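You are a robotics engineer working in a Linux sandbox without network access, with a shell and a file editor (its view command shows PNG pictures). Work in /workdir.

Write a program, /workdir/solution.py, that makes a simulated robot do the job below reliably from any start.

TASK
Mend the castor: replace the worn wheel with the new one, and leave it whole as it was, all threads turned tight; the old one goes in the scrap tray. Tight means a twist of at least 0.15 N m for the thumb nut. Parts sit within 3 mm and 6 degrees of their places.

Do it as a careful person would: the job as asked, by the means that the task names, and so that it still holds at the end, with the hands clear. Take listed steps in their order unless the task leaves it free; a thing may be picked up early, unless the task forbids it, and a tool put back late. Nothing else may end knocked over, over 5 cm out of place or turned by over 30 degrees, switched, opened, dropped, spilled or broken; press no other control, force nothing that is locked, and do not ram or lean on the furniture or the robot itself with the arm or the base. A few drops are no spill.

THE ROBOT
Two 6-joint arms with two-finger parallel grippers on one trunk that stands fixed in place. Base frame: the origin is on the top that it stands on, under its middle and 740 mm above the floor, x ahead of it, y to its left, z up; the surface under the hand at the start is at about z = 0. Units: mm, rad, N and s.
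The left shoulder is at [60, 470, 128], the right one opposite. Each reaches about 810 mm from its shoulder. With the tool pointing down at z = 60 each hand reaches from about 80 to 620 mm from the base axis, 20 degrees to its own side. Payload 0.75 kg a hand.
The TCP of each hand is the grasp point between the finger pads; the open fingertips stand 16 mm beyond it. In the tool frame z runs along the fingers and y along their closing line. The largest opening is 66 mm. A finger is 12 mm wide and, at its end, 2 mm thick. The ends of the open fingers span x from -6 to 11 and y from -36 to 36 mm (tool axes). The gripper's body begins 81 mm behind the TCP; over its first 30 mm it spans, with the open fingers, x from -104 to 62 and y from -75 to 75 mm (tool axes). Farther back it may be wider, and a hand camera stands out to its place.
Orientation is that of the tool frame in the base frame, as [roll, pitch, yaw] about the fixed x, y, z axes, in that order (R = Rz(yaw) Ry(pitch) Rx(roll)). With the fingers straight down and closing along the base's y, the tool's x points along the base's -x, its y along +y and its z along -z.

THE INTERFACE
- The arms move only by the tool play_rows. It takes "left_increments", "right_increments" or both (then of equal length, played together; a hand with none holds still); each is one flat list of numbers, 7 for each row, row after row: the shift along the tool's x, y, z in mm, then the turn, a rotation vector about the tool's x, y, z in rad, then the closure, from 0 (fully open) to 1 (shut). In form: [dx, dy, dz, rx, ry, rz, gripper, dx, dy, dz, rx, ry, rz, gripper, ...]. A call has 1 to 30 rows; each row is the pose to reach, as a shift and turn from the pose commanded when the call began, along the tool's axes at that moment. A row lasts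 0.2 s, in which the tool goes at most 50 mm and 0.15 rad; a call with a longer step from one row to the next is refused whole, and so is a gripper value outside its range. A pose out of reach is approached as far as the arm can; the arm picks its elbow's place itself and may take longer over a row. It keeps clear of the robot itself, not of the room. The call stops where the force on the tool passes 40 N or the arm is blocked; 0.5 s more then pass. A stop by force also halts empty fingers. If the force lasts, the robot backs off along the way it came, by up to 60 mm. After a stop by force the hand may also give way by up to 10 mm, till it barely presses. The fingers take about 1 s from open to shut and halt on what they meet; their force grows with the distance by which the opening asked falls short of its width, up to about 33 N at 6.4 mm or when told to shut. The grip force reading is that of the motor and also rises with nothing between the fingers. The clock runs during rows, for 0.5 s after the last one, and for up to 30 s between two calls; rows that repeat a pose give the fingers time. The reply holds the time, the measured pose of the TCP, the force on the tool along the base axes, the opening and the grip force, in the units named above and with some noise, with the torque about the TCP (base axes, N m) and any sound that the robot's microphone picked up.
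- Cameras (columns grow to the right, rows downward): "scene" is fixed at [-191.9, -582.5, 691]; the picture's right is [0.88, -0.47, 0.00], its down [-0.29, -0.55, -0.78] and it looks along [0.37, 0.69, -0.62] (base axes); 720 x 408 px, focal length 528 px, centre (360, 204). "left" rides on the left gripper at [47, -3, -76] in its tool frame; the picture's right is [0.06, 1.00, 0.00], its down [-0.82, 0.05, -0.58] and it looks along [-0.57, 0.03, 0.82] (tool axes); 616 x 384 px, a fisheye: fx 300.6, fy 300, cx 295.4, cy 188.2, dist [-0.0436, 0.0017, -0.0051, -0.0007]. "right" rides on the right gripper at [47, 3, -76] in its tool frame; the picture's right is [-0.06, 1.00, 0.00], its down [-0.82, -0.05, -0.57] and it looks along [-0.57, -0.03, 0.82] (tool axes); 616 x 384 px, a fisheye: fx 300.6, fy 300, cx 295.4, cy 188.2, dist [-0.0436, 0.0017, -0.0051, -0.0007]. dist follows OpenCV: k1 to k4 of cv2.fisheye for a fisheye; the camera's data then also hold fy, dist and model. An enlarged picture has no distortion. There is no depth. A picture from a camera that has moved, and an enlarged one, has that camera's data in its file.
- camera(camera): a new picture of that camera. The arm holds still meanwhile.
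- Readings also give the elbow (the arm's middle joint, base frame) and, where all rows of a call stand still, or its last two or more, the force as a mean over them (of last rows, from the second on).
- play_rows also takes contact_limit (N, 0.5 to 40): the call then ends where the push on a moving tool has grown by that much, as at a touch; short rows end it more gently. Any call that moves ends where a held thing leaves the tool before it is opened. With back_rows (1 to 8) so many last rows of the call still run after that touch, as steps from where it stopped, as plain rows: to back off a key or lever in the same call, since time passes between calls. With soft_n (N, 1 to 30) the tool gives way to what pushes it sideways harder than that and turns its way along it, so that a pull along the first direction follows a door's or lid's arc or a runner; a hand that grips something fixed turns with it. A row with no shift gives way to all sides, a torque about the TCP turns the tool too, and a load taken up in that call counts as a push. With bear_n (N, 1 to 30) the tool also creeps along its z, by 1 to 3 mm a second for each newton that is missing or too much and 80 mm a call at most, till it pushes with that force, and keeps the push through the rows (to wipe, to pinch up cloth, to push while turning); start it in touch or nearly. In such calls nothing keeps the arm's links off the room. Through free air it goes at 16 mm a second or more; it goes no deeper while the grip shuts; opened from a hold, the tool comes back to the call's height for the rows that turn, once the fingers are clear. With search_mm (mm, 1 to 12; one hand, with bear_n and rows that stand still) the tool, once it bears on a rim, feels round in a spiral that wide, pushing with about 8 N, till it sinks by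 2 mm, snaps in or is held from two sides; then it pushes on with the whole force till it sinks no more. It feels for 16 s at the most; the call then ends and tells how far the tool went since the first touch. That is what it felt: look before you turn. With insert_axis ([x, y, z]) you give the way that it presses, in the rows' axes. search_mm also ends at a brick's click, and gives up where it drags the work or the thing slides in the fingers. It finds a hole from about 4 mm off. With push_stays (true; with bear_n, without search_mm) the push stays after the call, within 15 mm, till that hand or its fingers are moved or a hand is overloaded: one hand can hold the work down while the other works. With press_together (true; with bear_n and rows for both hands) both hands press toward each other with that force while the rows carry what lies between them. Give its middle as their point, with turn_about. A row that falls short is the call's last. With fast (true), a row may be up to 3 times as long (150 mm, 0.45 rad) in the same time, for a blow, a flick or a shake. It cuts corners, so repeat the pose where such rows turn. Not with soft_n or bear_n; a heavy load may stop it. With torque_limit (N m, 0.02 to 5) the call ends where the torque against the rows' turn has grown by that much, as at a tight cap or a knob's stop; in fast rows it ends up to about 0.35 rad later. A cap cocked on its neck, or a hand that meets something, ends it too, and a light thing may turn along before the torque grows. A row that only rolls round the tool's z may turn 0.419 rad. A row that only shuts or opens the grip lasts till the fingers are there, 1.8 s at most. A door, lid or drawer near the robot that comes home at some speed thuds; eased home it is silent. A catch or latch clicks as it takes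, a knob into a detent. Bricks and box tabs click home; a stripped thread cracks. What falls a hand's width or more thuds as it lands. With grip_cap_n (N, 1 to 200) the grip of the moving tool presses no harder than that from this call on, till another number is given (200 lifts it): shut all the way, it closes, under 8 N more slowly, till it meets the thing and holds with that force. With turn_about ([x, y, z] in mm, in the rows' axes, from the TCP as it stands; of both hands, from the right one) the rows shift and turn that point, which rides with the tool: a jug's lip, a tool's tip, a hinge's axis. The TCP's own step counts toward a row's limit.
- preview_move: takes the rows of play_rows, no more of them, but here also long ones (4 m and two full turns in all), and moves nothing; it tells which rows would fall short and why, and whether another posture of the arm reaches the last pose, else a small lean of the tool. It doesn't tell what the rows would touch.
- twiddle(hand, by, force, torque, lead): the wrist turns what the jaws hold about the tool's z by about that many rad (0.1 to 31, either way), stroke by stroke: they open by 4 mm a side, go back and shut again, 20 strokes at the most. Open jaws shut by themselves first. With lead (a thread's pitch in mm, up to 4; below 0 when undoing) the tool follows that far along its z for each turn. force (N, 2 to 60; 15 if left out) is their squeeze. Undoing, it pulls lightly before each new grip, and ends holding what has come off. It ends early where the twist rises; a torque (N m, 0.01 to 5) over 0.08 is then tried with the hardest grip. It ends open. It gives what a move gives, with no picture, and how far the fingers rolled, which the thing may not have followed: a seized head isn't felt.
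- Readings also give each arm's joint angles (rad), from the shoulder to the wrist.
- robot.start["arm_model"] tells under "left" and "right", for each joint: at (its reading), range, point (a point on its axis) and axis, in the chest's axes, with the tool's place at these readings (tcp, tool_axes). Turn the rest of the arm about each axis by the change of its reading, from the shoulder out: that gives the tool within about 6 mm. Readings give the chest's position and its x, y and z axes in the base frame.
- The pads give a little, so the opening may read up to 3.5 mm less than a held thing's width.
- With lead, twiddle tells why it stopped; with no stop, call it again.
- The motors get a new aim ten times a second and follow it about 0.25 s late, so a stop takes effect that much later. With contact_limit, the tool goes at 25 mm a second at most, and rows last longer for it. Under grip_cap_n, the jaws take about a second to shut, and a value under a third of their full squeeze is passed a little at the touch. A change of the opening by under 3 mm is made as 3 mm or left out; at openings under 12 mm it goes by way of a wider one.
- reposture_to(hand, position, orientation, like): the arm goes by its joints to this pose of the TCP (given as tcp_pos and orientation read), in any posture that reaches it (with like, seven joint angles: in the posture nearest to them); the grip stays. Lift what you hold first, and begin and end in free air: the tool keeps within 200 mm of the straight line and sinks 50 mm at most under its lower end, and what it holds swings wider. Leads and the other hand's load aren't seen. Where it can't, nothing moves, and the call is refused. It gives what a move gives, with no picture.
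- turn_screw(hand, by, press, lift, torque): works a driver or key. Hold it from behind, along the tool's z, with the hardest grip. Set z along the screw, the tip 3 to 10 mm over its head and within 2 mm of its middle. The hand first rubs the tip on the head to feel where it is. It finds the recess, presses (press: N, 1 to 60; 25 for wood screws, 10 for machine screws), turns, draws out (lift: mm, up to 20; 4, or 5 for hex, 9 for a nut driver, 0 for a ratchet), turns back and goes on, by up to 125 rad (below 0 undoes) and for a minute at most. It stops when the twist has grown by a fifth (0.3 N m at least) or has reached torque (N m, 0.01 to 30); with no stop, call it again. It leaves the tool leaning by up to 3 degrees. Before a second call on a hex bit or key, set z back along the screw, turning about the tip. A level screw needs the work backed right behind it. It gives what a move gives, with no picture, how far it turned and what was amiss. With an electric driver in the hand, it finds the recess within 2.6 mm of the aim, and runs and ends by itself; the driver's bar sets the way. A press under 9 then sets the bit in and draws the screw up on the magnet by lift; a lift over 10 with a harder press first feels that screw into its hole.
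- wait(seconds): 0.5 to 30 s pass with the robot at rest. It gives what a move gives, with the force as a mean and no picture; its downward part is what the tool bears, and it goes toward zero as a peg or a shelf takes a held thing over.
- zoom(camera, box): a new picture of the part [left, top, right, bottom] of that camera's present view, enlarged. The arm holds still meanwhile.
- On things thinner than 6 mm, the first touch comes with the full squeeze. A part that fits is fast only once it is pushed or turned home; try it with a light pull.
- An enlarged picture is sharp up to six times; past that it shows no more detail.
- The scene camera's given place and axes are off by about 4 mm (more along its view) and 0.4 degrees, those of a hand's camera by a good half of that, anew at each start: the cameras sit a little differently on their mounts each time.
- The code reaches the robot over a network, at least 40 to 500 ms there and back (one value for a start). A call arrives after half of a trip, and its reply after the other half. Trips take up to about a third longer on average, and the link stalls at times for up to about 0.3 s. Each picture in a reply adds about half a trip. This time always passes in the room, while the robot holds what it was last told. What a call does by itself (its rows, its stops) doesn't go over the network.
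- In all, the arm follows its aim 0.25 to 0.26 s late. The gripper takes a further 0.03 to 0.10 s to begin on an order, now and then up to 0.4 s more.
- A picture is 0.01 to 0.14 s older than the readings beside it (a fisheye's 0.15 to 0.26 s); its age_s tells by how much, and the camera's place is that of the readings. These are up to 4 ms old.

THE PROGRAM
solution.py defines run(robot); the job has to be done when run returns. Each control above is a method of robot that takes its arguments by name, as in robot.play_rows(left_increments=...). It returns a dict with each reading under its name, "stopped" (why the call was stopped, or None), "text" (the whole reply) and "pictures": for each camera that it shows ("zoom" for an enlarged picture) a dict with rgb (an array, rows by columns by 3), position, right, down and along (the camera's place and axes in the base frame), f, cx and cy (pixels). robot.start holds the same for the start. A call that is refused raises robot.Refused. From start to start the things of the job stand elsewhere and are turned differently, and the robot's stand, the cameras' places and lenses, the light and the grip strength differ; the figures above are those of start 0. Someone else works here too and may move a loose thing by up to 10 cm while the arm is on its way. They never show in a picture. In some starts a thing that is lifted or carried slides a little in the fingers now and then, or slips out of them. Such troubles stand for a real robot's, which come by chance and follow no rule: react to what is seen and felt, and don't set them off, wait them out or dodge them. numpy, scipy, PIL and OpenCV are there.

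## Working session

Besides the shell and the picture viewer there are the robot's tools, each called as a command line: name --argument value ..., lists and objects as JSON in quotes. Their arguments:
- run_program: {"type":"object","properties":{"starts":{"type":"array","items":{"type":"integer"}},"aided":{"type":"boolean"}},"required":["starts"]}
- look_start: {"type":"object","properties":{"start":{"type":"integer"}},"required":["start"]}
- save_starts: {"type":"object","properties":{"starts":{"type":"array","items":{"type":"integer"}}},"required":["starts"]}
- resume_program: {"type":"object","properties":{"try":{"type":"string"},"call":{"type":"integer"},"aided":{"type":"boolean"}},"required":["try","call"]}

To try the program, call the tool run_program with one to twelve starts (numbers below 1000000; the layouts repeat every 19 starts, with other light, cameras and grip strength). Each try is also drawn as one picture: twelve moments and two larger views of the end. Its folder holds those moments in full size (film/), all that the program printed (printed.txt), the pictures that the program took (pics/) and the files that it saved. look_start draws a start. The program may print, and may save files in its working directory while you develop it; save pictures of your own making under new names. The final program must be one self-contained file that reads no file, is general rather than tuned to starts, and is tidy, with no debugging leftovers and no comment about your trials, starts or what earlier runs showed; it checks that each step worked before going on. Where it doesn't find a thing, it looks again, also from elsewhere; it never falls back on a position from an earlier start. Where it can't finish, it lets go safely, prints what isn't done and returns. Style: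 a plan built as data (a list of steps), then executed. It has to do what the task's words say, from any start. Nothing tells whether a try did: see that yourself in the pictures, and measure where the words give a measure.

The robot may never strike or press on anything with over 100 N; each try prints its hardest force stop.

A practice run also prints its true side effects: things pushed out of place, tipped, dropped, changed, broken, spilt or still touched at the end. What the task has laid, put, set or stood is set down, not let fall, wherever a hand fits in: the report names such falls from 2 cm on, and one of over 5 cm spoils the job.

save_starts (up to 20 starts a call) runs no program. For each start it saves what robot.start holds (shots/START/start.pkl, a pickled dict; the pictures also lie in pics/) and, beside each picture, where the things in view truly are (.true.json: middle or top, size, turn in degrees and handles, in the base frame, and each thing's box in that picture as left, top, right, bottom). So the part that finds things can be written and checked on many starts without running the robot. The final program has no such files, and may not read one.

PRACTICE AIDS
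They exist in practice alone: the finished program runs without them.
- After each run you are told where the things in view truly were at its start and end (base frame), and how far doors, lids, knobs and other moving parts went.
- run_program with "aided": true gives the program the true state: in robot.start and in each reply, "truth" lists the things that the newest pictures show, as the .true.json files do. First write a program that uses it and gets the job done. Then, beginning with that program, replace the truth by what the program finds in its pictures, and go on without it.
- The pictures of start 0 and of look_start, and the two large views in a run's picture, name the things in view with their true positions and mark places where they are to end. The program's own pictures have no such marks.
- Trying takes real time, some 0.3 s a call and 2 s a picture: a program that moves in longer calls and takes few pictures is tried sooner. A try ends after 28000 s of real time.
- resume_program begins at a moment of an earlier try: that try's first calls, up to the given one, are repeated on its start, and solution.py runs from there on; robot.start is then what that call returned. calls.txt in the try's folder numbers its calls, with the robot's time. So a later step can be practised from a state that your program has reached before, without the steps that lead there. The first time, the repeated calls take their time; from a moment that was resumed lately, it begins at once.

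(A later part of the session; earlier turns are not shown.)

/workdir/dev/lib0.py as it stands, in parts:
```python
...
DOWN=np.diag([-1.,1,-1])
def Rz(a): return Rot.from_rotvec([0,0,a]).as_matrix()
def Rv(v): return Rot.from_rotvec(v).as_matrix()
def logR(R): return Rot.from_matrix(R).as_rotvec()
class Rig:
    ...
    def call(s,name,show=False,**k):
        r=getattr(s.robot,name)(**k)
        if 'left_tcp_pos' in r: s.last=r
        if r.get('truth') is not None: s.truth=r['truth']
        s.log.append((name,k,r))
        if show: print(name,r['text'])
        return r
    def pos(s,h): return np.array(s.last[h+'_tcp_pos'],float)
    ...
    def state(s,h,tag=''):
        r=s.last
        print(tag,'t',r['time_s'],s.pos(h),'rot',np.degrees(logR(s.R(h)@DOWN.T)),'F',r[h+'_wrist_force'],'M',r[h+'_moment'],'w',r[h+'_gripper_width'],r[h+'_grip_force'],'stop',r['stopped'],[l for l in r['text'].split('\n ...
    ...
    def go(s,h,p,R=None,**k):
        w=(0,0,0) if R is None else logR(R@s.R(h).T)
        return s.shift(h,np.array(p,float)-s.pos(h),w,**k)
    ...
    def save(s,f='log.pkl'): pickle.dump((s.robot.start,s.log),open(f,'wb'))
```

View /workdir/v/a.png

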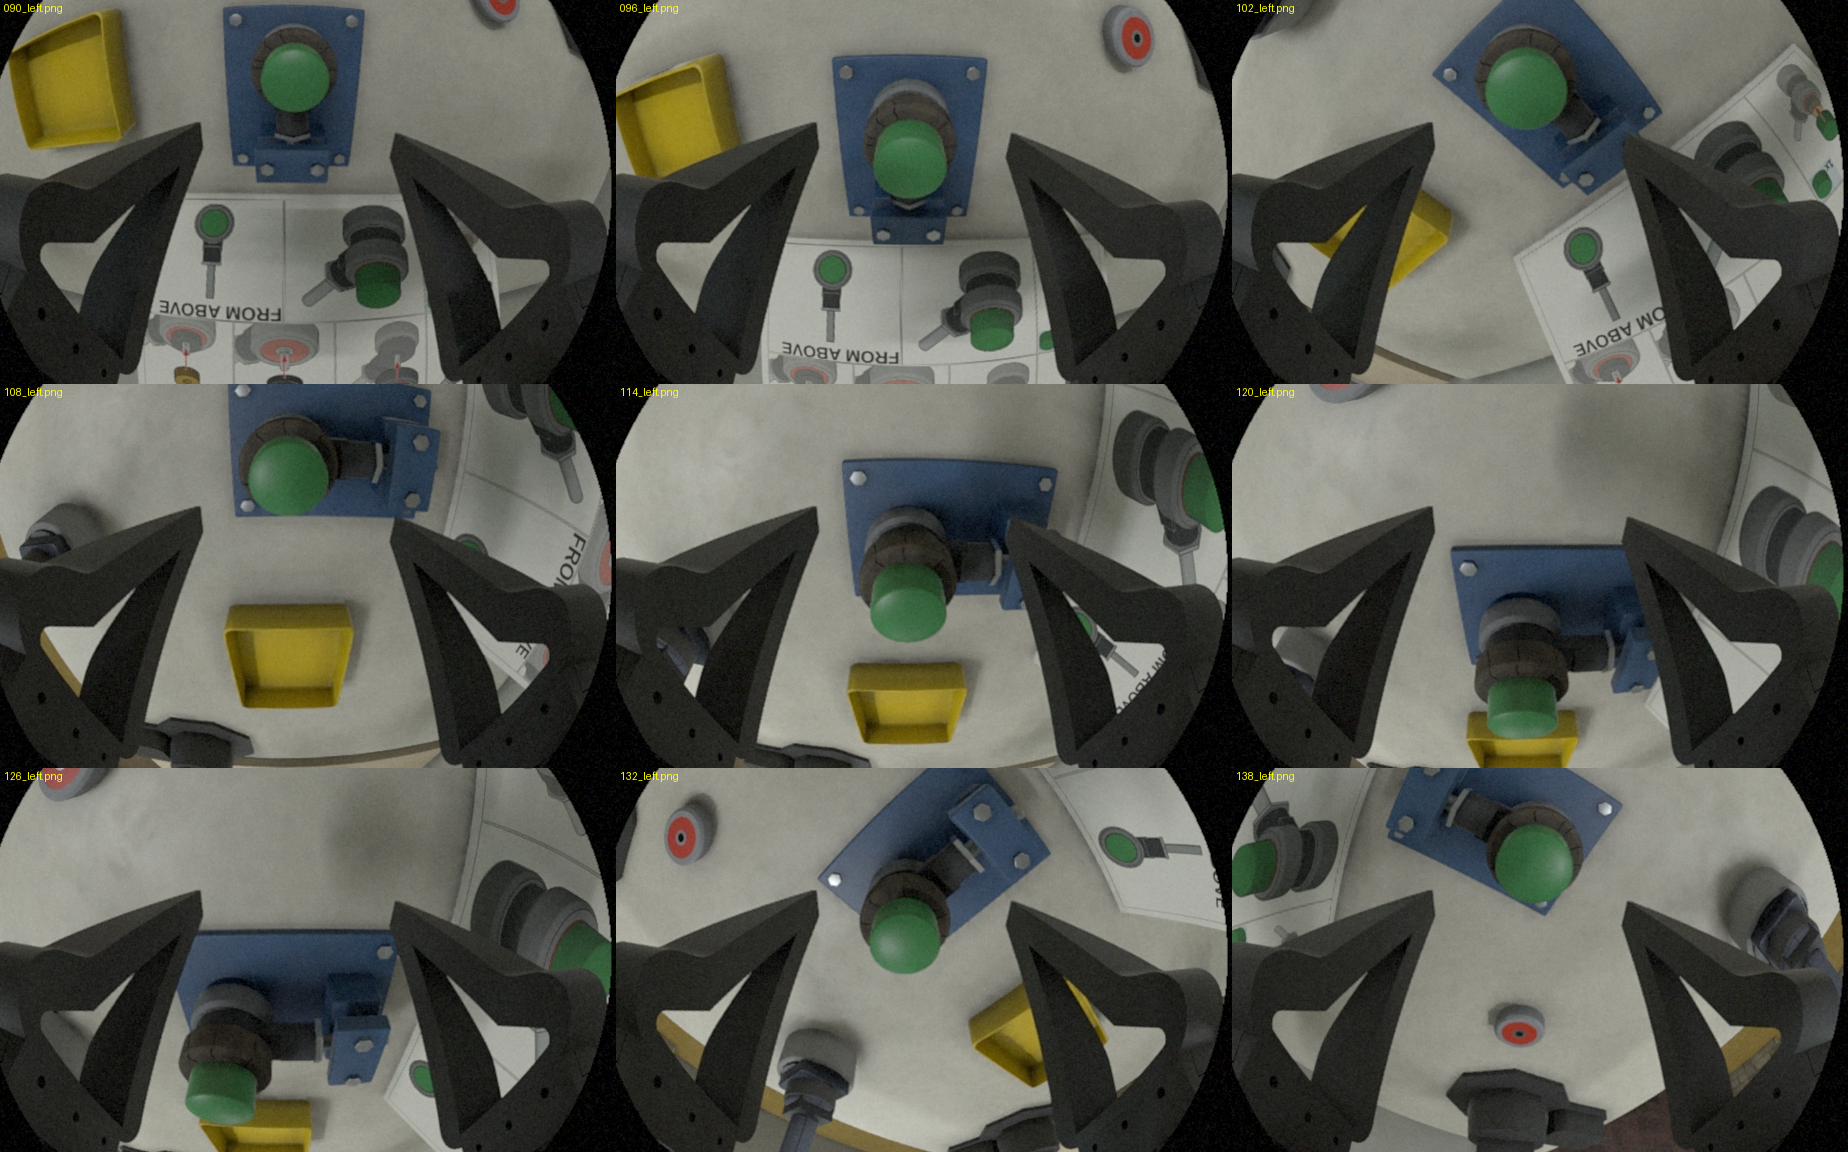

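View /workdir/v/b.png

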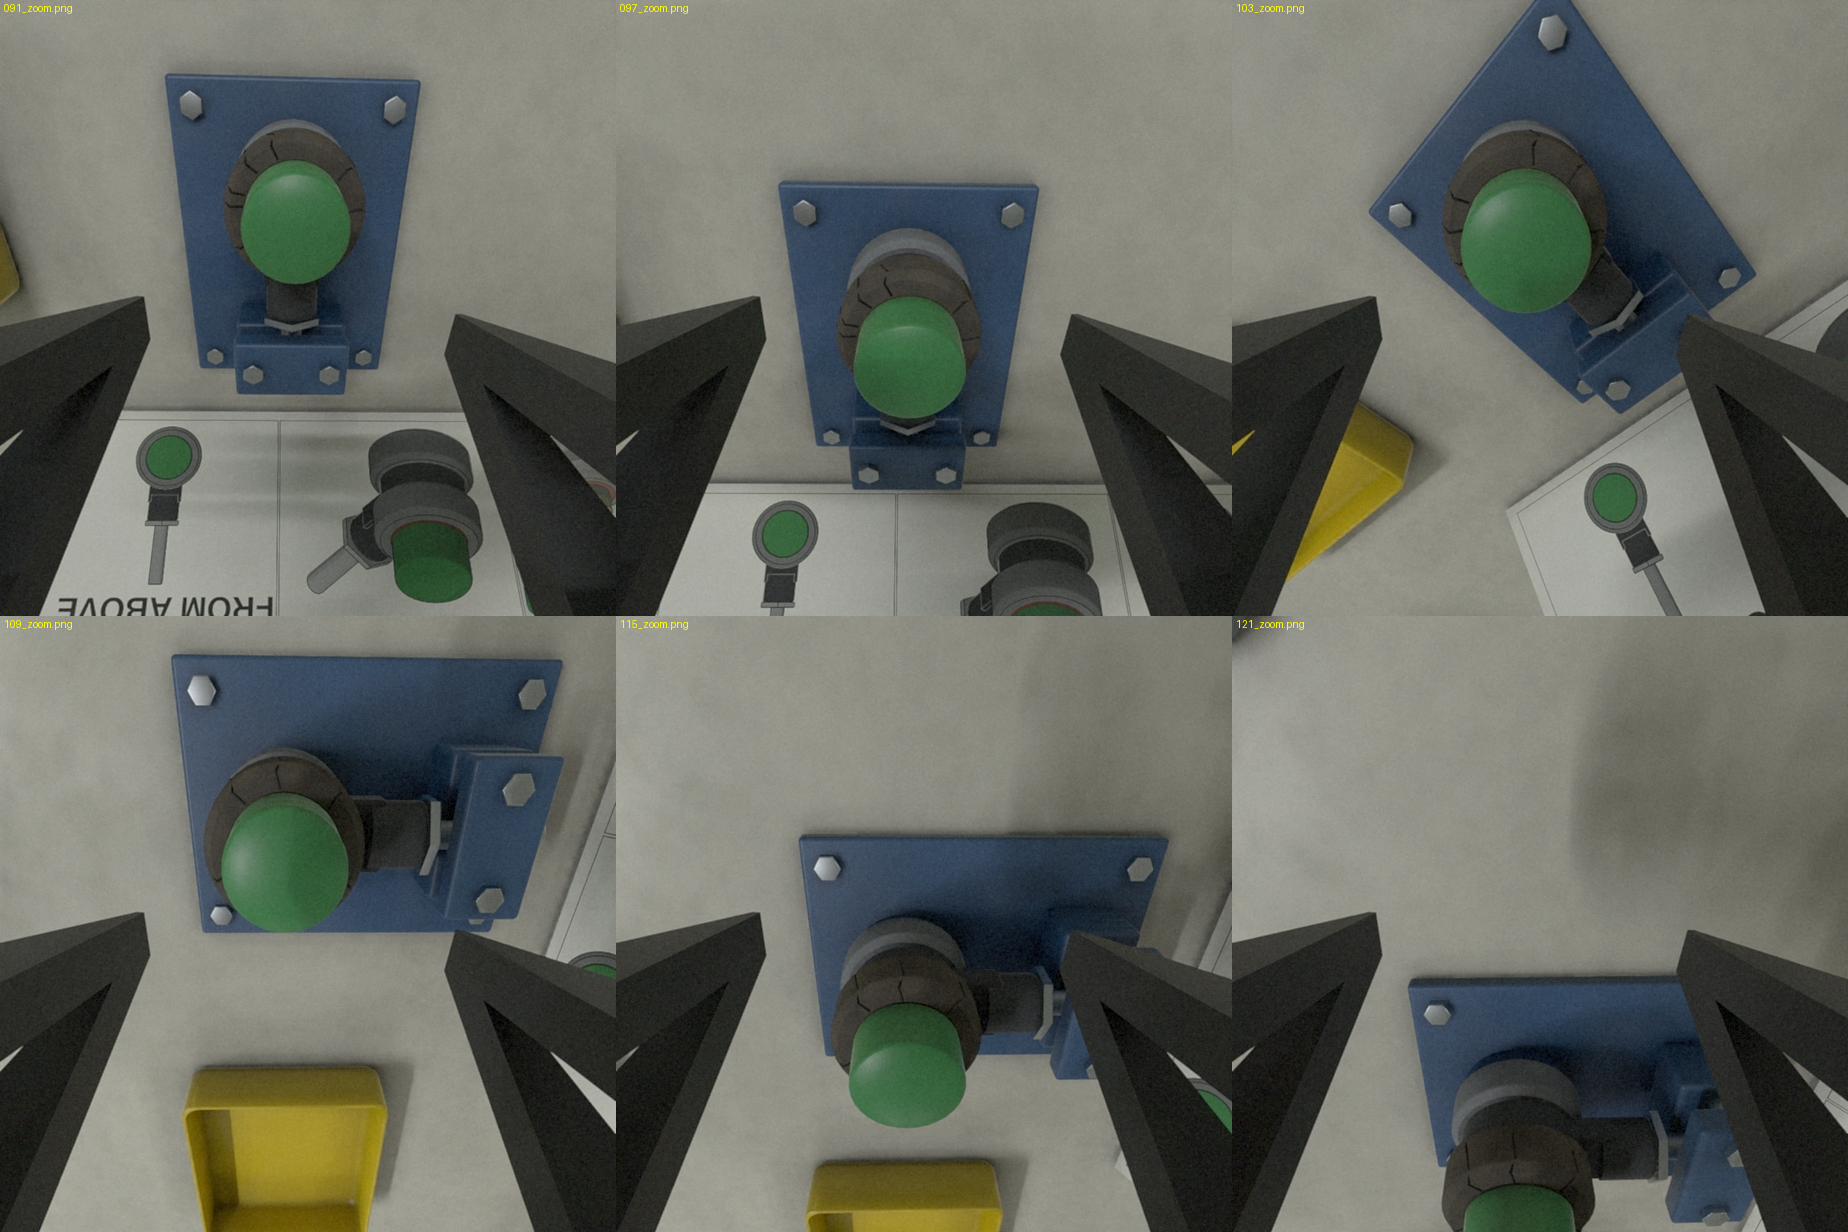

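```bash
cd /workdir; cat > dev/e3.py <<'E'
import re
def run(robot):
    g=Rig(robot)
    g.go('right',[300,-400,260],DOWN)
    g.go('left',[300,300,260],DOWN)
    def prev(h,pts,yaw,tilt=(0,0,0)):
        R=g.R(h); Rt=Rv(tilt)@Rz(np.radians(yaw))@DOWN
        rows=[]
        for p in pts:
            d=R.T@(np.array(p,float)-g.pos(h)); w=R.T@logR(Rt@R.T)
            rows+=[float(x) for x in (*d,*w,0)]
        return g.call('preview_move',**{h+'_increments':rows})['text']
    for h,sg in (('left',1),('right',-1)):
      for yaw in (0,-80*sg):
        print(h,yaw)
        for z in (20,60,80,100,120,160,220):
            o=[]
            for y in (-20,30,80,120,160,200,240):
                t=prev(h,[[280,sg*y,z],[-50,sg*y,z]],yaw)
                m=re.search(r'row (\d): (.*?); short by ([\d.]+)',t)
                o.append('%6s'%('ok' if not m else '%s%s%d'%(m.group(1).replace('2',''),'b' if 'body' in m.group(2) else 's',float(m.group(3))-50)))
            print('z %3d'%z,*o)
E
cat dev/lib0.py dev/e3.py > solution.py
```

```text
(no output)
```

run_program --starts '[5]' --aided true

```text
start 5: the program ran to its end; ended at 67 s after 198 calls; force stops 0; side effects: none; picture: runs/006_start5/film.png
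truly, at the start (base frame, mm): new wheel middle [177.0, 293.0, 11.0], turned -165.0 degrees; hub cap middle [90.0, 80.0, 87.0], turned -90.0 degrees; worn wheel middle [90.0, 80.0, 63.0], turned -90.0 degrees; scrap tray top [90.0, -160.0, 4.0], turned -90.0 degrees
truly, at the end (base frame, mm): new wheel middle [177.0, 293.0, 11.0], turned -165.0 degrees; hub cap middle [90.0, 80.0, 87.0], turned -90.0 degrees; worn wheel middle [90.0, 80.0, 63.0], turned -90.0 degrees; scrap tray top [90.0, -160.0, 4.0], turned -90.0 degrees; leaflet middle [375.0, -41.0, 133.0], turned -81.0 degrees; scrap tray middle [90.0, -160.0, 20.0], turned -90.0 degrees
left 0
z  20   b176   b164   b152   b143   b134   b123   b115
z  60   b175   b163   b152   b143   b134   b124   b115
z  80   b175   b163   b153   b143   b134   b126   b116
z 100   b177   b165   b153   b144   b134   b126   b116
z 120   b177   b165   b153   b144   b134   b126   b116
z 160   b176   b165   b154   b144   b136   b128   b117
z 220  1s-41   b167   b154   b146   b137   b128   b118
left -80
z  20   b175   b164   b153   b143   b133   b123   b114
z  60   b177   b165   b153   b144   b133   b124   b114
z  80   b177   b165   b153   b144   b133   b124   b114
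z 100   b177   b165   b153   b144   b133   b124   b114
z 120   b177   b165   b153   b144   b134   b124   b114
z 160   b177   b166   b155   b144   b134   b124   b116
z 220  1s-42   b166   b155   b146   b136   b126   b116
right 0
z  20   b175   b164   b152   b142   b133   b124   b115
z  60   b175   b164   b152   b143   b133   b125   b115
z  80   b175   b164   b152   b143   b134   b125   b115
z 100   b177   b165   b152   b143   b135   b125   b117
z 120   b176   b165   b153   b144   b135   b126   b117
z 160   b177   b165   b153   b144   b135   b127   b116
z 220  1s-39   b167   b155   b146   b136   b127   b117
right 80
z  20   b175   b164   b152   b143   b131   b123   b113
z  60   b175   b164   b152   b143   b133   b123   b114
z  80   b177   b165   b153   b143   b133   b123   b114
z 100   b177   b165   b153   b143   b133   b124   b114
z 120   b177   b165   b153   b144   b133   b124   b114
z 160   b177   b165   b153   b144   b134   b124   b116
z 220  1s-41   b167   b155   b146   b134   b126   b116
```

```bash
cd /workdir; cat > dev/e3.py <<'E'
import re
def run(robot):
    g=Rig(robot)
    g.go('right',[300,-400,260],DOWN)
    g.go('left',[300,300,260],DOWN)
    def prev(h,pts,yaw,tilt=(0,0,0)):
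        R=g.R(h); Rt=Rv(tilt)@Rz(np.radians(yaw))@DOWN
        rows=[]
        for p in pts:
            d=R.T@(np.array(p,float)-g.pos(h)); w=R.T@logR(Rt@R.T)
            rows+=[float(x) for x in (*d,*w,0)]
        return g.call('preview_move',**{h+'_increments':rows})['text']
    h='left'
    for r in (250,390):
      for a in (76,78,80,83,86,90,95,100,110,120,140):
        p=[60+r*np.cos(np.radians(a)),470-r*np.sin(np.radians(a)),100]
        print(r,a,np.round(p),prev(h,[p],-80)[36:])
    for p in ([140,30,150],[90,80,150],[31,116,100],[100,250,150]):
        try:
            R=Rz(np.radians(-80))@DOWN
            r=g.call('reposture_to',hand=h,position=p,orientation=[float(x) for x in Rot.from_matrix(R).as_euler('xyz')])
            g.state(h,str(p))
        except robot.Refused as e: print(p,'refused',e)
E
cat dev/lib0.py dev/e3.py > solution.py
```

```text
(no output)
```

run_program --starts '[5]' --aided true

```text
start 5: the program ran to its end; ended at 12 s after 28 calls; force stops 0; side effects: none; picture: runs/007_start5/film.png
truly, at the start (base frame, mm): new wheel middle [177.0, 293.0, 11.0], turned -165.0 degrees; hub cap middle [90.0, 80.0, 87.0], turned -90.0 degrees; worn wheel middle [90.0, 80.0, 63.0], turned -90.0 degrees; scrap tray top [90.0, -160.0, 4.0], turned -90.0 degrees
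truly, at the end (base frame, mm): new wheel middle [177.0, 293.0, 11.0], turned -165.0 degrees; hub cap middle [90.0, 80.0, 87.0], turned -90.0 degrees; worn wheel middle [90.0, 80.0, 63.0], turned -90.0 degrees; scrap tray top [90.0, -160.0, 4.0], turned -90.0 degrees; leaflet middle [375.0, -41.0, 133.0], turned -81.0 degrees; scrap tray middle [90.0, -160.0, 20.0], turned -90.0 degrees
ure reaches the last pose from here)
250 120 [-65. 253. 100.] ow 1: the arm would meet the robot's body; short by 191.0 mm and 0.663 rad; no clear posture reaches the last pose from here)
250 140 [-132.  309.  100.] ow 1: the arm would meet the robot's body; short by 250.0 mm and 0.75 rad; no clear posture reaches the last pose from here)
390 76 [154.  92. 100.] 
390 78 [141.  89. 100.] ow 1: the arm would meet the robot's body; short by 14.0 mm and 0.07 rad; no clear posture reaches the last pose from here; it does with the tool turned by [-0.052, 0.262, 0.0] rad about the base axes)
390 80 [128.  86. 100.] ow 1: the arm would meet the robot's body; short by 35.0 mm and 0.157 rad; no clear posture reaches the last pose from here; it does with the tool turned by [-0.052, 0.262, 0.0] rad about the base axes)
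390 83 [108.  83. 100.] ow 1: the arm would meet the robot's body; short by 61.0 mm and 0.262 rad; no clear posture reaches the last pose from here; it does with the tool turned by [-0.052, 0.262, 0.0] rad about the base axes)
390 86 [ 87.  81. 100.] ow 1: the arm would meet the robot's body; short by 85.0 mm and 0.349 rad; no clear posture reaches the last pose from here; it does with the tool turned by [-0.087, 0.524, 0.0] rad about the base axes)
390 90 [ 60.  80. 100.] ow 1: the arm would meet the robot's body; short by 118.0 mm and 0.454 rad; no clear posture reaches the last pose from here; it does with the tool turned by [-0.087, 0.524, 0.0] rad about the base axes)
390 95 [ 26.  81. 100.] ow 1: the arm would meet the robot's body; short by 151.0 mm and 0.541 rad; no clear posture reaches the last pose from here)
390 100 [ -8.  86. 100.] ow 1: the arm would meet the robot's body; short by 183.0 mm and 0.628 rad; no clear posture reaches the last pose from here)
390 110 [-73. 104. 100.] ow 1: the arm would meet the robot's body; short by 241.0 mm and 0.733 rad; no clear posture reaches the last pose from here)
390 120 [-135.  132.  100.] ow 1: the arm would meet the robot's body; short by 290.0 mm and 0.82 rad; no clear posture reaches the last pose from here)
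390 140 [-239.  219.  100.] ow 1: the arm would meet the robot's body; short by 368.0 mm and 0.908 rad; no clear posture reaches the last pose from here)
[140, 30, 150] refused it found no way there; nothing moved
[90, 80, 150] refused it found no way there; nothing moved
[31, 116, 100] refused it found no way there; nothing moved
[100, 250, 150] refused it found no way there; nothing moved
```

```bash
cd /workdir; head -12 runs/007_start5/printed.txt | cut -c1-250; python3 - <<'E'
import json
for s in range(19):
    d=json.load(open(f'/workdir/shots/{s}/pics/000_scene.true.json'))
    T={t['name']:t['centre'] for t in d['things'] if 'centre' in t}
    import numpy as np
    o=[]
    for n in ('hub cap','new wheel','scrap tray'):
        x,y,_=T[n]
        o.append('%s (%4d,%4d) L r%3d q%3d  R r%3d q%3d'%(n[:3],x,y,np.hypot(x-60,y-470),np.degrees(np.arctan2(470-y,x-60)),np.hypot(x-60,y+470),np.degrees(np.arctan2(470+y,x-60))))
    print('%2d'%s,' | '.join(o))
E
```

```text
250 76 [120. 227. 100.] 
250 78 [112. 225. 100.] ow 1: the arm would meet the robot's body; short by 9.0 mm and 0.052 rad; no clear posture reaches the last pose from here; it does with the tool turned by [-0.052, 0.262, 0.0] rad about the base axes)
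250 80 [103. 224. 100.] ow 1: the arm would meet the robot's body; short by 20.0 mm and 0.105 rad; no clear posture reaches the last pose from here; it does with the tool turned by [-0.052, 0.262, 0.0] rad about the base axes)
250 83 [ 90. 222. 100.] ow 1: the arm would meet the robot's body; short by 36.0 mm and 0.175 rad; no clear posture reaches the last pose from here; it does with the tool turned by [-0.052, 0.262, 0.0] rad about the base axes)
250 86 [ 77. 221. 100.] ow 1: the arm would meet the robot's body; short by 52.0 mm and 0.244 rad; no clear posture reaches the last pose from here; it does with the tool turned by [-0.052, 0.262, 0.0] rad about the base axes)
250 90 [ 60. 220. 100.] ow 1: the arm would meet the robot's body; short by 71.0 mm and 0.332 rad; no clear posture reaches the last pose from here; it does with the tool turned by [-0.087, 0.524, 0.0] rad about the base axes)
250 95 [ 38. 221. 100.] ow 1: the arm would meet the robot's body; short by 94.0 mm and 0.419 rad; no clear posture reaches the last pose from here; it does with the tool turned by [-0.087, 0.524, 0.0] rad about the base axes)
250 100 [ 17. 224. 100.] ow 1: the arm would meet the robot's body; short by 116.0 mm and 0.489 rad; no clear posture reaches the last pose from here)
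250 110 [-26. 235. 100.] ow 1: the arm would meet the robot's body; short by 156.0 mm and 0.593 rad; no clear posture reaches the last pose from here)
250 120 [-65. 253. 100.] ow 1: the arm would meet the robot's body; short by 191.0 mm and 0.663 rad; no clear posture reaches the last pose from here)
250 140 [-132.  309.  100.] ow 1: the arm would meet the robot's body; short by 250.0 mm and 0.75 rad; no clear posture reaches the last pose from here)
390 76 [154.  92. 100.] 
 0 hub ( 190,  30) L r458 q 73  R r516 q 75 | new ( 163, 166) L r320 q 71  R r644 q 80 | scr ( 190,-210) L r692 q 79  R r290 q 63
 1 hub ( 140,  30) L r447 q 79  R r506 q 80 | new ( 191, 199) L r301 q 64  R r681 q 78 | scr ( 140,-210) L r684 q 83  R r272 q 72
 2 hub ( 240,  80) L r429 q 65  R r578 q 71 | new ( 146, 274) L r214 q 66  R r748 q 83 | scr ( 240,-160) L r655 q 74  R r358 q 59
 3 hub ( 240, -20) L r522 q 69  R r484 q 68 | new ( 212, 132) L r370 q 65  R r620 q 75 | scr ( 240,-260) L r751 q 76  R r276 q 49
 4 hub ( 240, -20) L r522 q 69  R r484 q 68 | new ( 122,  -6) L r480 q 82  R r468 q 82 | scr ( 240,-260) L r751 q 76  R r276 q 49Traceback (most recent call last):
  File "<stdin>", line 8, in <module>
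KeyError: 'scrap tray'
```

```bash
cd /workdir; cat > dev/ba0.py <<'E'
import json,numpy as np
from scipy.optimize import least_squares
from scipy.spatial.transform import Rotation as Rot
np.set_printoptions(precision=2,suppress=True,linewidth=150)
# hand-picked points: bolts NL(near,-y) NR(near,+y) FL FR, clamp bolts CL CR ; plate corners
obs={
'runs/005_start2/pics/091_zoom':((240,80),(0,0),dict(NL=(191,105),NR=(395,110),FL=(215,357),FR=(363,358),CL=(253,375),CR=(329,375),pNL=(165,74),pNR=(421,80),pFL=(200,368),pFR=(378,369),cFL=(237,394),cFR=(345,394))),
'runs/005_start2/pics/097_zoom':((240,80),(616,0),dict(NL=(804,213),NR=(1013,215),FL=(831,438),FR=(981,438),CL=(869,475),CR=(946,475),pNL=(779,183),pNR=(1039,186),pFL=(816,446),pFR=(997,446),cFL=(852,489),cFR=(962,489))),
'runs/005_start2/pics/103_zoom':((240,80),(1232,0),dict(NL=(1400,215),NR=(1552,33),FR=(1729,278),CL=(1618,390),pNL=(1369,212),pFR=(1756,274),cFL=(1620,414))),
'runs/005_start2/pics/109_zoom':((240,80),(0,616),dict(NL=(221,915),NR=(202,690),FR=(532,694),CL=(489,900),CR=(518,790),pNL=(203,932),pNR=(172,655),pFR=(563,660),cFL=(517,918),cFR=(563,757))),
'runs/005_start2/pics/115_zoom':((240,80),(616,616),dict(NR=(827,868),FR=(1140,869),pNR=(800,838),pFR=(1168,841),pNL=(826,1055))),
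'runs/003_start18/pics/005_zoom':((240,-70),(0,816),dict(NR=(193,1144),NL=(413,1179),FR=(248,862),FL=(458,894),CR=(301,863),CL=(393,878),pNR=(163,1166),pNL=(437,1212),pFR=(227,840),pFL=(487,879),cFR=(286,833),cFL=(421,853))),
}
names='x0 x1 w bx0 bx1 by bz cx cy cz kx kw kz pz'.split()
P0=np.array([-45,105,55,-35,95,45,10,80,20,58,95,30,55,6.])
def model(P):
    x0,x1,w,bx0,bx1,by,bz,cx,cy,cz,kx,kw,kz,pz=P
    return dict(NL=(bx0,-by,bz),NR=(bx0,by,bz),FL=(bx1,-by,bz),FR=(bx1,by,bz),CL=(cx,-cy,cz),CR=(cx,cy,cz),pNL=(x0,-w,pz),pNR=(x0,w,pz),pFL=(x1,-w,pz),pFR=(x1,w,pz),cFL=(kx,-kw,kz),cFR=(kx,kw,kz))
def res(v):
    M=model(v[:14]); out=[]
    for i,(k,(c,off,pts)) in enumerate(obs.items()):
        cam=json.load(open(k+'.json')); e=v[14+6*i:20+6*i]
        R=Rot.from_rotvec(e[:3]).as_matrix()@np.array([cam['right'],cam['down'],cam['along']]).T; p=np.array(cam['position'])+e[3:]
        for n,uv in pts.items():
            q=R.T@(np.array(M[n])+[*c,0]-p)
            out+=[cam['f']*q[0]/q[2]+cam['cx']-uv[0]+off[0],cam['f']*q[1]/q[2]+cam['cy']-uv[1]+off[1]]
        out+=list(e[:3]/(0.007 if 'start18' in k else .06))+list(e[3:]/5)
    out.append((v[13]-6)/.5)
    return np.array(out)
r=least_squares(res,np.r_[P0,np.zeros(6*len(obs))])
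print(dict(zip(names,r.x[:14].round(1).tolist())),np.sqrt(np.mean(r.fun**2)))
e=r.x[14:].reshape(-1,6); e[:,:3]*=57.3; print(e)
E
python3 dev/ba0.py
```

```text
{'x0': -46.2, 'x1': 113.7, 'w': 60.2, 'bx0': -34.7, 'bx1': 102.5, 'by': 48.6, 'bz': 10.6, 'cx': 81.1, 'cy': 20.0, 'cz': 65.7, 'kx': 97.0, 'kw': 29.8, 'kz': 60.4, 'pz': 6.0} 0.44384034201005224
[[ 0.89 -0.96 -2.27 -0.65 -0.68 -1.5 ]
 [ 0.8  -0.88 -2.45 -0.41 -0.64 -0.89]
 [ 1.04 -1.05 -2.37 -0.09 -1.33  0.05]
 [ 0.88 -1.16 -2.37  0.1  -1.81  0.2 ]
 [ 0.74 -1.05 -2.54  0.64  0.32 -0.01]
 [-0.17 -0.17  0.07  0.41 -0.4   0.64]]
```

```bash
cd /workdir; python3 - <<'E'
from PIL import Image
import numpy as np
def crop(f,box,k,g=0.6):
    im=Image.open(f).convert('RGB').crop(box); im=im.resize((im.width*k,im.height*k),Image.BICUBIC)
    return Image.fromarray((255*(np.array(im)/255.)**g).astype('uint8'))
S=Image.new('RGB',(1500,1000))
S.paste(crop('runs/004_start0/pics/024_zoom.png',(20,10,145,135),4),(0,0))
S.paste(crop('runs/004_start0/pics/024_zoom.png',(60,490,185,615),4),(500,0))
S.paste(crop('runs/005_start2/pics/121_zoom.png',(160,340,285,465),4),(1000,0))
S.paste(crop('runs/005_start2/pics/127_zoom.png',(230,340,480,590),2),(0,500))
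S.paste(crop('runs/005_start2/pics/109_zoom.png',(340,80,590,330),2),(500,500))
S.paste(crop('runs/005_start2/pics/121_zoom.png',(50,280,175,405),4),(1000,500))
S.save('v/a.png')
E
cat runs/005_start2/pics/109_zoom.json
```

```text
{"position": [238.8, 125.8, 241.5], "right": [0.9988, 0.0507, 0.0004], "down": [0.0411, -0.8138, 0.5797], "along": [0.0298, -0.5789, -0.8148], "f": 455.1, "cx": 295.5, "cy": 402.4, "age_s": 0.23}
```

View /workdir/v/a.png

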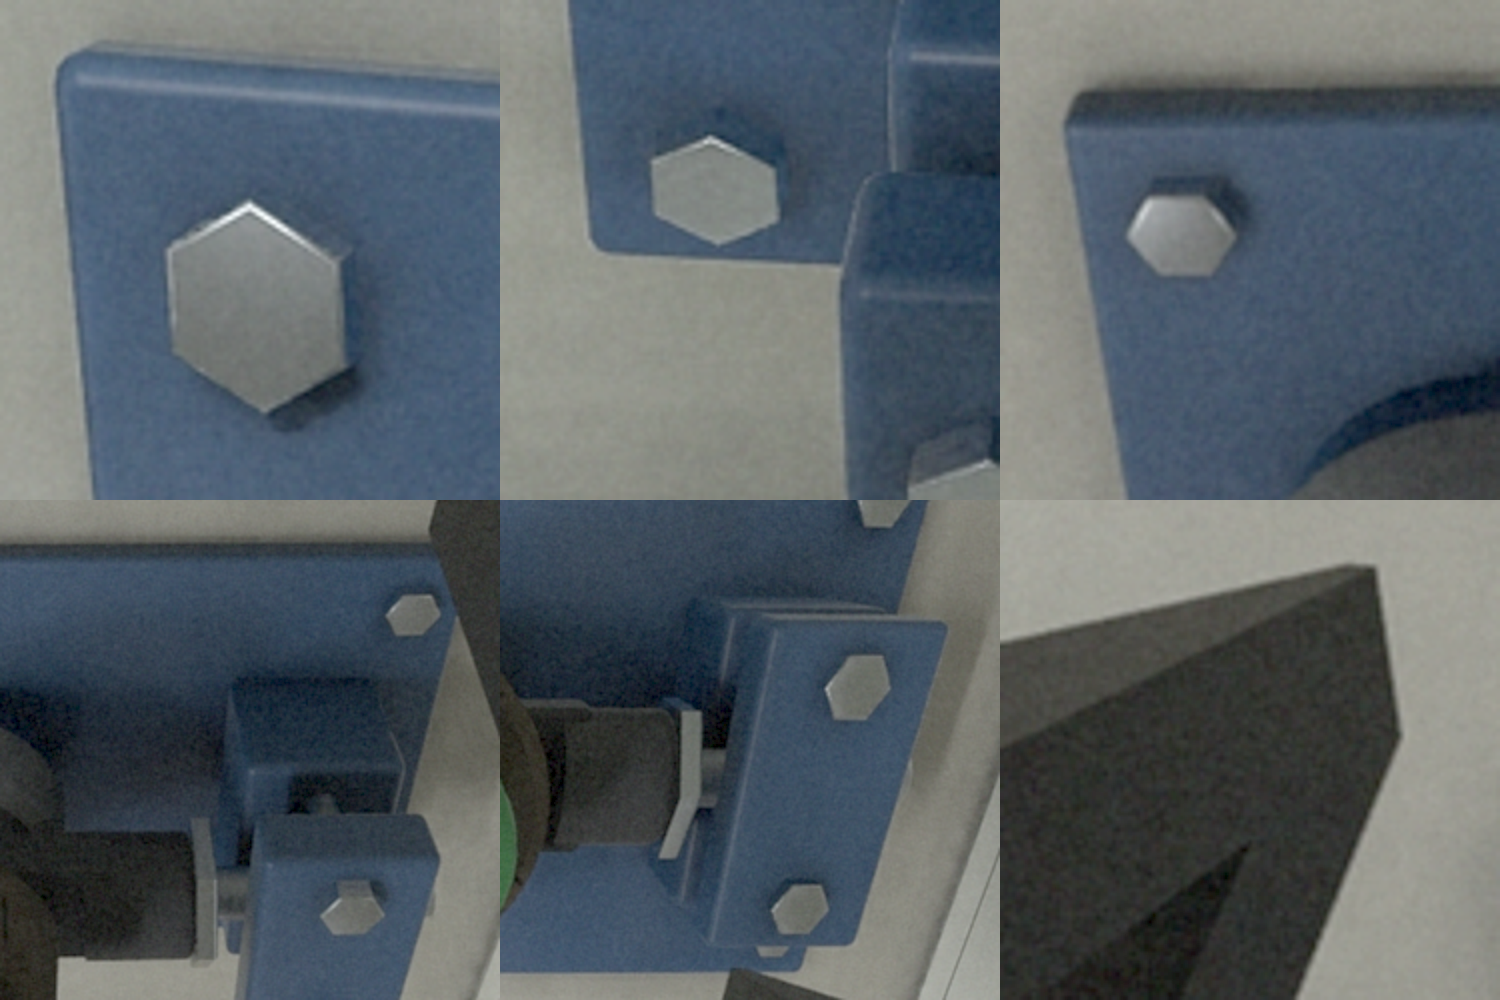

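```bash
cd /workdir; cat > dev/vis0.py <<'E'
import cv2
from scipy.ndimage import map_coordinates, gaussian_filter1d
from scipy.spatial import ConvexHull
class View:
    def __init__(s,pic):
        s.rgb=pic['rgb']; s.f=pic['f']; s.c=np.array([pic['cx'],pic['cy']])
        A=np.array([pic['right'],pic['down'],pic['along']],float).T
        U,_,Vt=np.linalg.svd(A); s.R=U@Vt; s.p=np.array(pic['position'],float)
        s.R0,s.p0=s.R.copy(),s.p.copy()
        im=s.rgb.astype(np.float32)
        sm=cv2.GaussianBlur(im,(0,0),2)[::4,::4].reshape(-1,3)
        v=sm.mean(1); sat=(sm.max(1)-sm.min(1))/(v+1)
        ok=sat<0.3; ok&=v>0.6*np.percentile(v[ok],90)
        s.white=np.median(sm[ok],0)
        s.im=im/s.white
        s.soft=cv2.GaussianBlur(s.im,(0,0),1.0)
    def proj(s,P,R=None,p=None):
        q=(np.asarray(P,float)-(s.p if p is None else p))@(s.R if R is None else R)
        return s.c+s.f*q[...,:2]/np.maximum(q[...,2:],1.)
    def ray(s,uv):
        uv=np.asarray(uv,float); d=np.concatenate([(uv-s.c)/s.f,np.ones(uv.shape[:-1]+(1,))],-1)
        return d@s.R.T
    def onplane(s,uv,z):
        d=s.ray(uv); return s.p+d*((z-s.p[2])/d[...,2:])
    def sample(s,uv):
        return cv2.remap(s.soft,uv[...,0].astype(np.float32),uv[...,1].astype(np.float32),cv2.INTER_LINEAR,borderMode=cv2.BORDER_REPLICATE)
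def ring(r,z,n=48,c=(0,0),a0=0.):
    a=a0+np.arange(n)*2*np.pi/n
    return np.c_[c[0]+r*np.cos(a),c[1]+r*np.sin(a),np.full(n,float(z))]
def box(x0,x1,w,z0,z1): return np.array([(x,y,z) for x in (x0,x1) for y in (-w,w) for z in (z0,z1)],float)
def blue(c): return (c[...,2]-c[...,0])/(c[...,2]+c[...,0]+.05)
def outline(view,P,gap=4.):
    """samples of the silhouette of a convex solid: ends i,j and share t"""
    uv=view.proj(P); h=cv2.convexHull(uv.astype(np.float32),returnPoints=False)[:,0]
    i,j=h,np.roll(h,-1); L=np.linalg.norm(uv[j]-uv[i],axis=1)
    S=np.r_[0,np.cumsum(L)]
    n=int(min(400,max(12,S[-1]/gap))); s=(np.arange(n)+.5)*S[-1]/n
    k=np.searchsorted(S,s)-1; t=(s-S[k])/L[k]
    i,j=i[k],j[k]; q=uv[i]+(uv[j]-uv[i])*t[:,None]
    d=(uv[j]-uv[i])/L[k][:,None]; nrm=np.c_[d[:,1],-d[:,0]]
    nrm*=np.sign(np.sum(nrm*(q-uv[h].mean(0)),1))[:,None]
    return i,j,q,nrm
def edges(view,q,nrm,reach,step_fn,ok_fn,least=0.03,side=4):
    """the best edge along each normal; step_fn(colour) rises outwards"""
    m=int(reach)+side+1; s=np.arange(-m,m+1.)
    tan=np.c_[-nrm[:,1],nrm[:,0]]
    pts=q[:,None]+s[None,:,None]*nrm[:,None]
    c=(view.sample(pts)+view.sample(pts+1.5*tan[:,None])+view.sample(pts-1.5*tan[:,None]))/3
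    v=step_fn(c); g=np.zeros_like(v); g[:,1:-1]=(v[:,2:]-v[:,:-2])/2
    k=np.arange(side+1,2*m-side)
    H,W=view.soft.shape[:2]
    inside=(pts[...,0]>1)&(pts[...,0]<W-2)&(pts[...,1]>1)&(pts[...,1]<H-2)
    good=(g[:,k]>=g[:,k-1])&(g[:,k]>g[:,k+1])&(g[:,k]>least)&ok_fn(c[:,k-side],c[:,k+side])&inside[:,k-side]&inside[:,k+side]
    score=np.where(good,g[:,k]*np.exp(-.5*(s[k]/reach)**2),0)
    b=score.argmax(1); r=np.arange(len(q)); found=score[r,b]>0; b=k[b]
    a0,a1,a2=g[r,b-1],g[r,b],g[r,b+1]
    off=s[b]+np.clip(.5*(a0-a2)/np.minimum(a0-2*a1+a2,-1e-9),-1,1)
    return found,q+off[:,None]*nrm
def line_res(A,B,u):
    d=B-A; return (d[:,0]*(u[:,1]-A[:,1])-d[:,1]*(u[:,0]-A[:,0]))/np.maximum(np.linalg.norm(d,axis=1),1e-6)
def robust_fit(res,x0,prior,scale,its=6,steps=None):
    x=x0.copy()
    for it in range(its):
        r=res(x); J=np.array([(res(x+e)-r)/1e-4 for e in np.eye(len(x))*1e-4]).T
        c=scale*max(1,4*0.5**it); w=1/(1+(r/c)**2)**2
        Hh=J.T@(J*w[:,None])+np.diag(prior**-2.)
        x=x-np.linalg.solve(Hh,J.T@(w*r)+x*prior**-2.)
    return x,res(x),Hh
JIG=dict(x0=-46.,x1=114.,w=60.,pz=6.,pb=0.,bx0=-35.,bx1=103.,by=49.,bz=11.,br=6.,cx=81.,cy=20.,cz=66.,cr=6.,k0=65.,k1=97.,kw=30.,kz=60.,kb=48.)
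PLATE=(lambda c:c[...,0],lambda a,b:(blue(a)>.06)&(blue(b)<.08)&(b[...,0]>.5))
BOLT=(lambda c:-c[...,0],lambda a,b:(blue(b)>.15)&(blue(a)<.12)&(a[...,0]>.35))
def jig_solids(d):
    S=[(box(d['x0'],d['x1'],d['w'],d['pb'],d['pz']),PLATE,4),(box(d['k0'],d['k1'],d['kw'],d['kb'],d['kz']),PLATE,4)]
    for sg in (-1,1):
        S+=[(ring(d['br'],d['bz'],6,(x,sg*d['by'])),BOLT,3) for x in (d['bx0'],d['bx1'])]
        S+=[(ring(d['cr'],d['cz'],6,(d['cx'],sg*d['cy'])),BOLT,3)]
    return S
def match(view,solids,reach):
    I,J,U=[],[],[]; n=0
    for P,(sf,of),side in solids:
        i,j,q,nrm=outline(view,P,2. if len(P)==6 else 4.)
        f,u=edges(view,q,nrm,reach,sf,of,side=side)
        I.append(i[f]+n);J.append(j[f]+n);U.append(u[f]); n+=len(P)
    return np.concatenate(I),np.concatenate(J),np.concatenate(U)
def fit_camera(view,solids,reaches=(40,20,10,5,3)):
    P=np.concatenate([s[0] for s in solids]); piv=P.mean(0)
    for reach in reaches:
        i,j,u=match(view,solids,reach); R0,p0=view.R,view.p
        def pose(x):
            Q=Rv(x[:3]); return Q@R0,p0+x[3:]
        def res(x):
            uv=view.proj(P,*pose(x)); return line_res(uv[i],uv[j],u)
        x,r,H=robust_fit(res,np.zeros(6),np.array([.02]*3+[3.]*3)*(1 if reach>10 else 3),max(.7,reach/6))
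        view.R,view.p=pose(x)
    return i,j,u,r
def place(solids,c,yaw=0.): return [(P@Rz(yaw).T+[c[0],c[1],0],)+tuple(k) for P,*k in solids]
def draw(view,solids,pts=None,k=2,g=.7):
    im=cv2.resize((255*(view.rgb/255.)**g).astype(np.uint8),None,fx=k,fy=k,interpolation=cv2.INTER_CUBIC)
    for P,*_ in solids:
        uv=(view.proj(P)+.5)*k-.5; h=cv2.convexHull((uv*16).astype(np.int32))
        cv2.polylines(im,[h],True,(255,255,0),1,cv2.LINE_AA,4)
    if pts is not None:
        for u in pts: cv2.circle(im,tuple((((u+.5)*k-.5)*16).astype(int).tolist()),20,(255,0,0),-1,cv2.LINE_AA,4)
    return im
E
cat > dev/off.py <<'E'
import json,glob,sys
from PIL import Image
exec(open('/workdir/dev/lib0.py').read()); exec(open('/workdir/dev/vis0.py').read())
def load(f):
    f=f.rsplit('.',1)[0]; d=json.load(open(f+'.json')); d['rgb']=np.array(Image.open(f+'.png').convert('RGB')); return d
def sheet(ims,cols,out):
    H=max(i.shape[0] for i in ims);W=max(i.shape[1] for i in ims)
    S=np.zeros((H*((len(ims)+cols-1)//cols),W*cols,3),np.uint8)
    for k,i in enumerate(ims): S[H*(k//cols):H*(k//cols)+i.shape[0],W*(k%cols):W*(k%cols)+i.shape[1]]=i
    Image.fromarray(S).save(out)
E
cat > dev/cal1.py <<'E'
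exec(open('/workdir/dev/off.py').read())
from scipy.optimize import least_squares
files=[(f,(240,80)) for f in sorted(glob.glob('runs/005_start2/pics/*zoom.png'))]+[('runs/004_start0/pics/024_zoom.png',(190,30)),('runs/003_start18/pics/005_zoom.png',(240,-70))]
V=[View(load(f)) for f,c in files]; d=dict(JIG)
for rnd in range(3):
    M=[];ims=[]
    for v,(f,c) in zip(V,files):
        S=place(jig_solids(d),c); t=time.time()
        i,j,u,r=fit_camera(v,S,(40,20,10,5,3) if rnd==0 else (3,)); M.append((i,j,u))
        if rnd==2: print(f[5:],len(r),np.median(abs(r)).round(2),np.degrees(logR(v.R@v.R0.T)),v.p-v.p0,round(time.time()-t,2))
        ims.append(draw(v,S,u,1))
    keys=[k for k in d if k not in ('w',)]
    def res(x):
        dd=dict(d,**dict(zip(keys,x))); out=[]
        for n,(v,(f,c),(i,j,u)) in enumerate(zip(V,files,M)):
            e=x[len(keys)+6*n:][:6]; P=np.concatenate([s[0] for s in place(jig_solids(dd),c)])
            uv=v.proj(P,Rv(e[:3])@v.R,v.p+e[3:]); out.append(line_res(uv[i],uv[j],u))
        out.append([(dd['x0']+46)*30,dd['pb']*30]); out.append([(dd[k]-JIG[k])*.3 for k in keys])
        return np.concatenate(out)
    r=least_squares(res,np.r_[[d[k] for k in keys],np.zeros(6*len(V))],loss='cauchy',f_scale=.5,x_scale='jac',max_nfev=15)
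    d.update(zip(keys,r.x.round(2).tolist())); print(d)
sheet(ims[:6],3,'v/a.png')
E
python3 dev/cal1.py
```

```text
{'x0': -46.0, 'x1': 114.07, 'w': 60.0, 'pz': 5.84, 'pb': 0.01, 'bx0': -34.33, 'bx1': 102.39, 'by': 48.23, 'bz': 10.65, 'br': 5.75, 'cx': 81.0, 'cy': 20.04, 'cz': 65.27, 'cr': 5.84, 'k0': 65.52, 'k1': 96.62, 'kw': 29.72, 'kz': 60.54, 'kb': 49.31}
{'x0': -46.0, 'x1': 114.06, 'w': 60.0, 'pz': 5.31, 'pb': 0.0, 'bx0': -34.31, 'bx1': 102.31, 'by': 48.2, 'bz': 10.22, 'br': 5.75, 'cx': 81.17, 'cy': 20.09, 'cz': 64.42, 'cr': 5.85, 'k0': 65.64, 'k1': 96.67, 'kw': 29.7, 'kz': 59.94, 'kb': 48.89}
005_start2/pics/091_zoom.png 461 0.15 [ 0.81 -1.48 -2.28] [-2.33  0.03 -4.03] 0.01
005_start2/pics/097_zoom.png 409 0.11 [ 0.67 -1.46 -2.46] [-1.99  0.17 -3.84] 0.0
005_start2/pics/103_zoom.png 447 0.14 [ 0.69 -1.6  -2.4 ] [-1.34 -0.09 -3.33] 0.01
005_start2/pics/109_zoom.png 521 0.15 [ 0.62 -1.65 -2.35] [-1.33 -1.09 -2.55] 0.01
005_start2/pics/115_zoom.png 250 0.21 [ 0.71 -1.56 -2.59] [-0.6  -0.63 -2.71] 0.0
005_start2/pics/121_zoom.png 220 0.2 [ 0.78 -1.24 -2.85] [ 0.39 -0.69 -2.51] 0.0
005_start2/pics/127_zoom.png 235 0.22 [ 0.68 -1.19 -2.83] [ 0.44 -0.33 -2.82] 0.0
005_start2/pics/133_zoom.png 362 0.11 [ 0.61 -1.48 -2.35] [-1.04 -1.54 -1.78] 0.01
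005_start2/pics/139_zoom.png 400 0.12 [ 0.73 -1.25 -2.38] [-2.54 -1.84 -2.69] 0.01
004_start0/pics/024_zoom.png 647 0.17 [-1.28  1.18  1.18] [-0.54  0.6  -0.12] 0.01
003_start18/pics/005_zoom.png 515 0.1 [-0.07 -0.25  0.16] [ 2.08 -2.63 -7.79] 0.01
{'x0': -46.0, 'x1': 114.06, 'w': 60.0, 'pz': 5.31, 'pb': 0.0, 'bx0': -34.31, 'bx1': 102.31, 'by': 48.2, 'bz': 10.22, 'br': 5.75, 'cx': 81.2, 'cy': 20.09, 'cz': 64.39, 'cr': 5.85, 'k0': 65.64, 'k1': 96.69, 'kw': 29.69, 'kz': 59.93, 'kb': 48.91}
```

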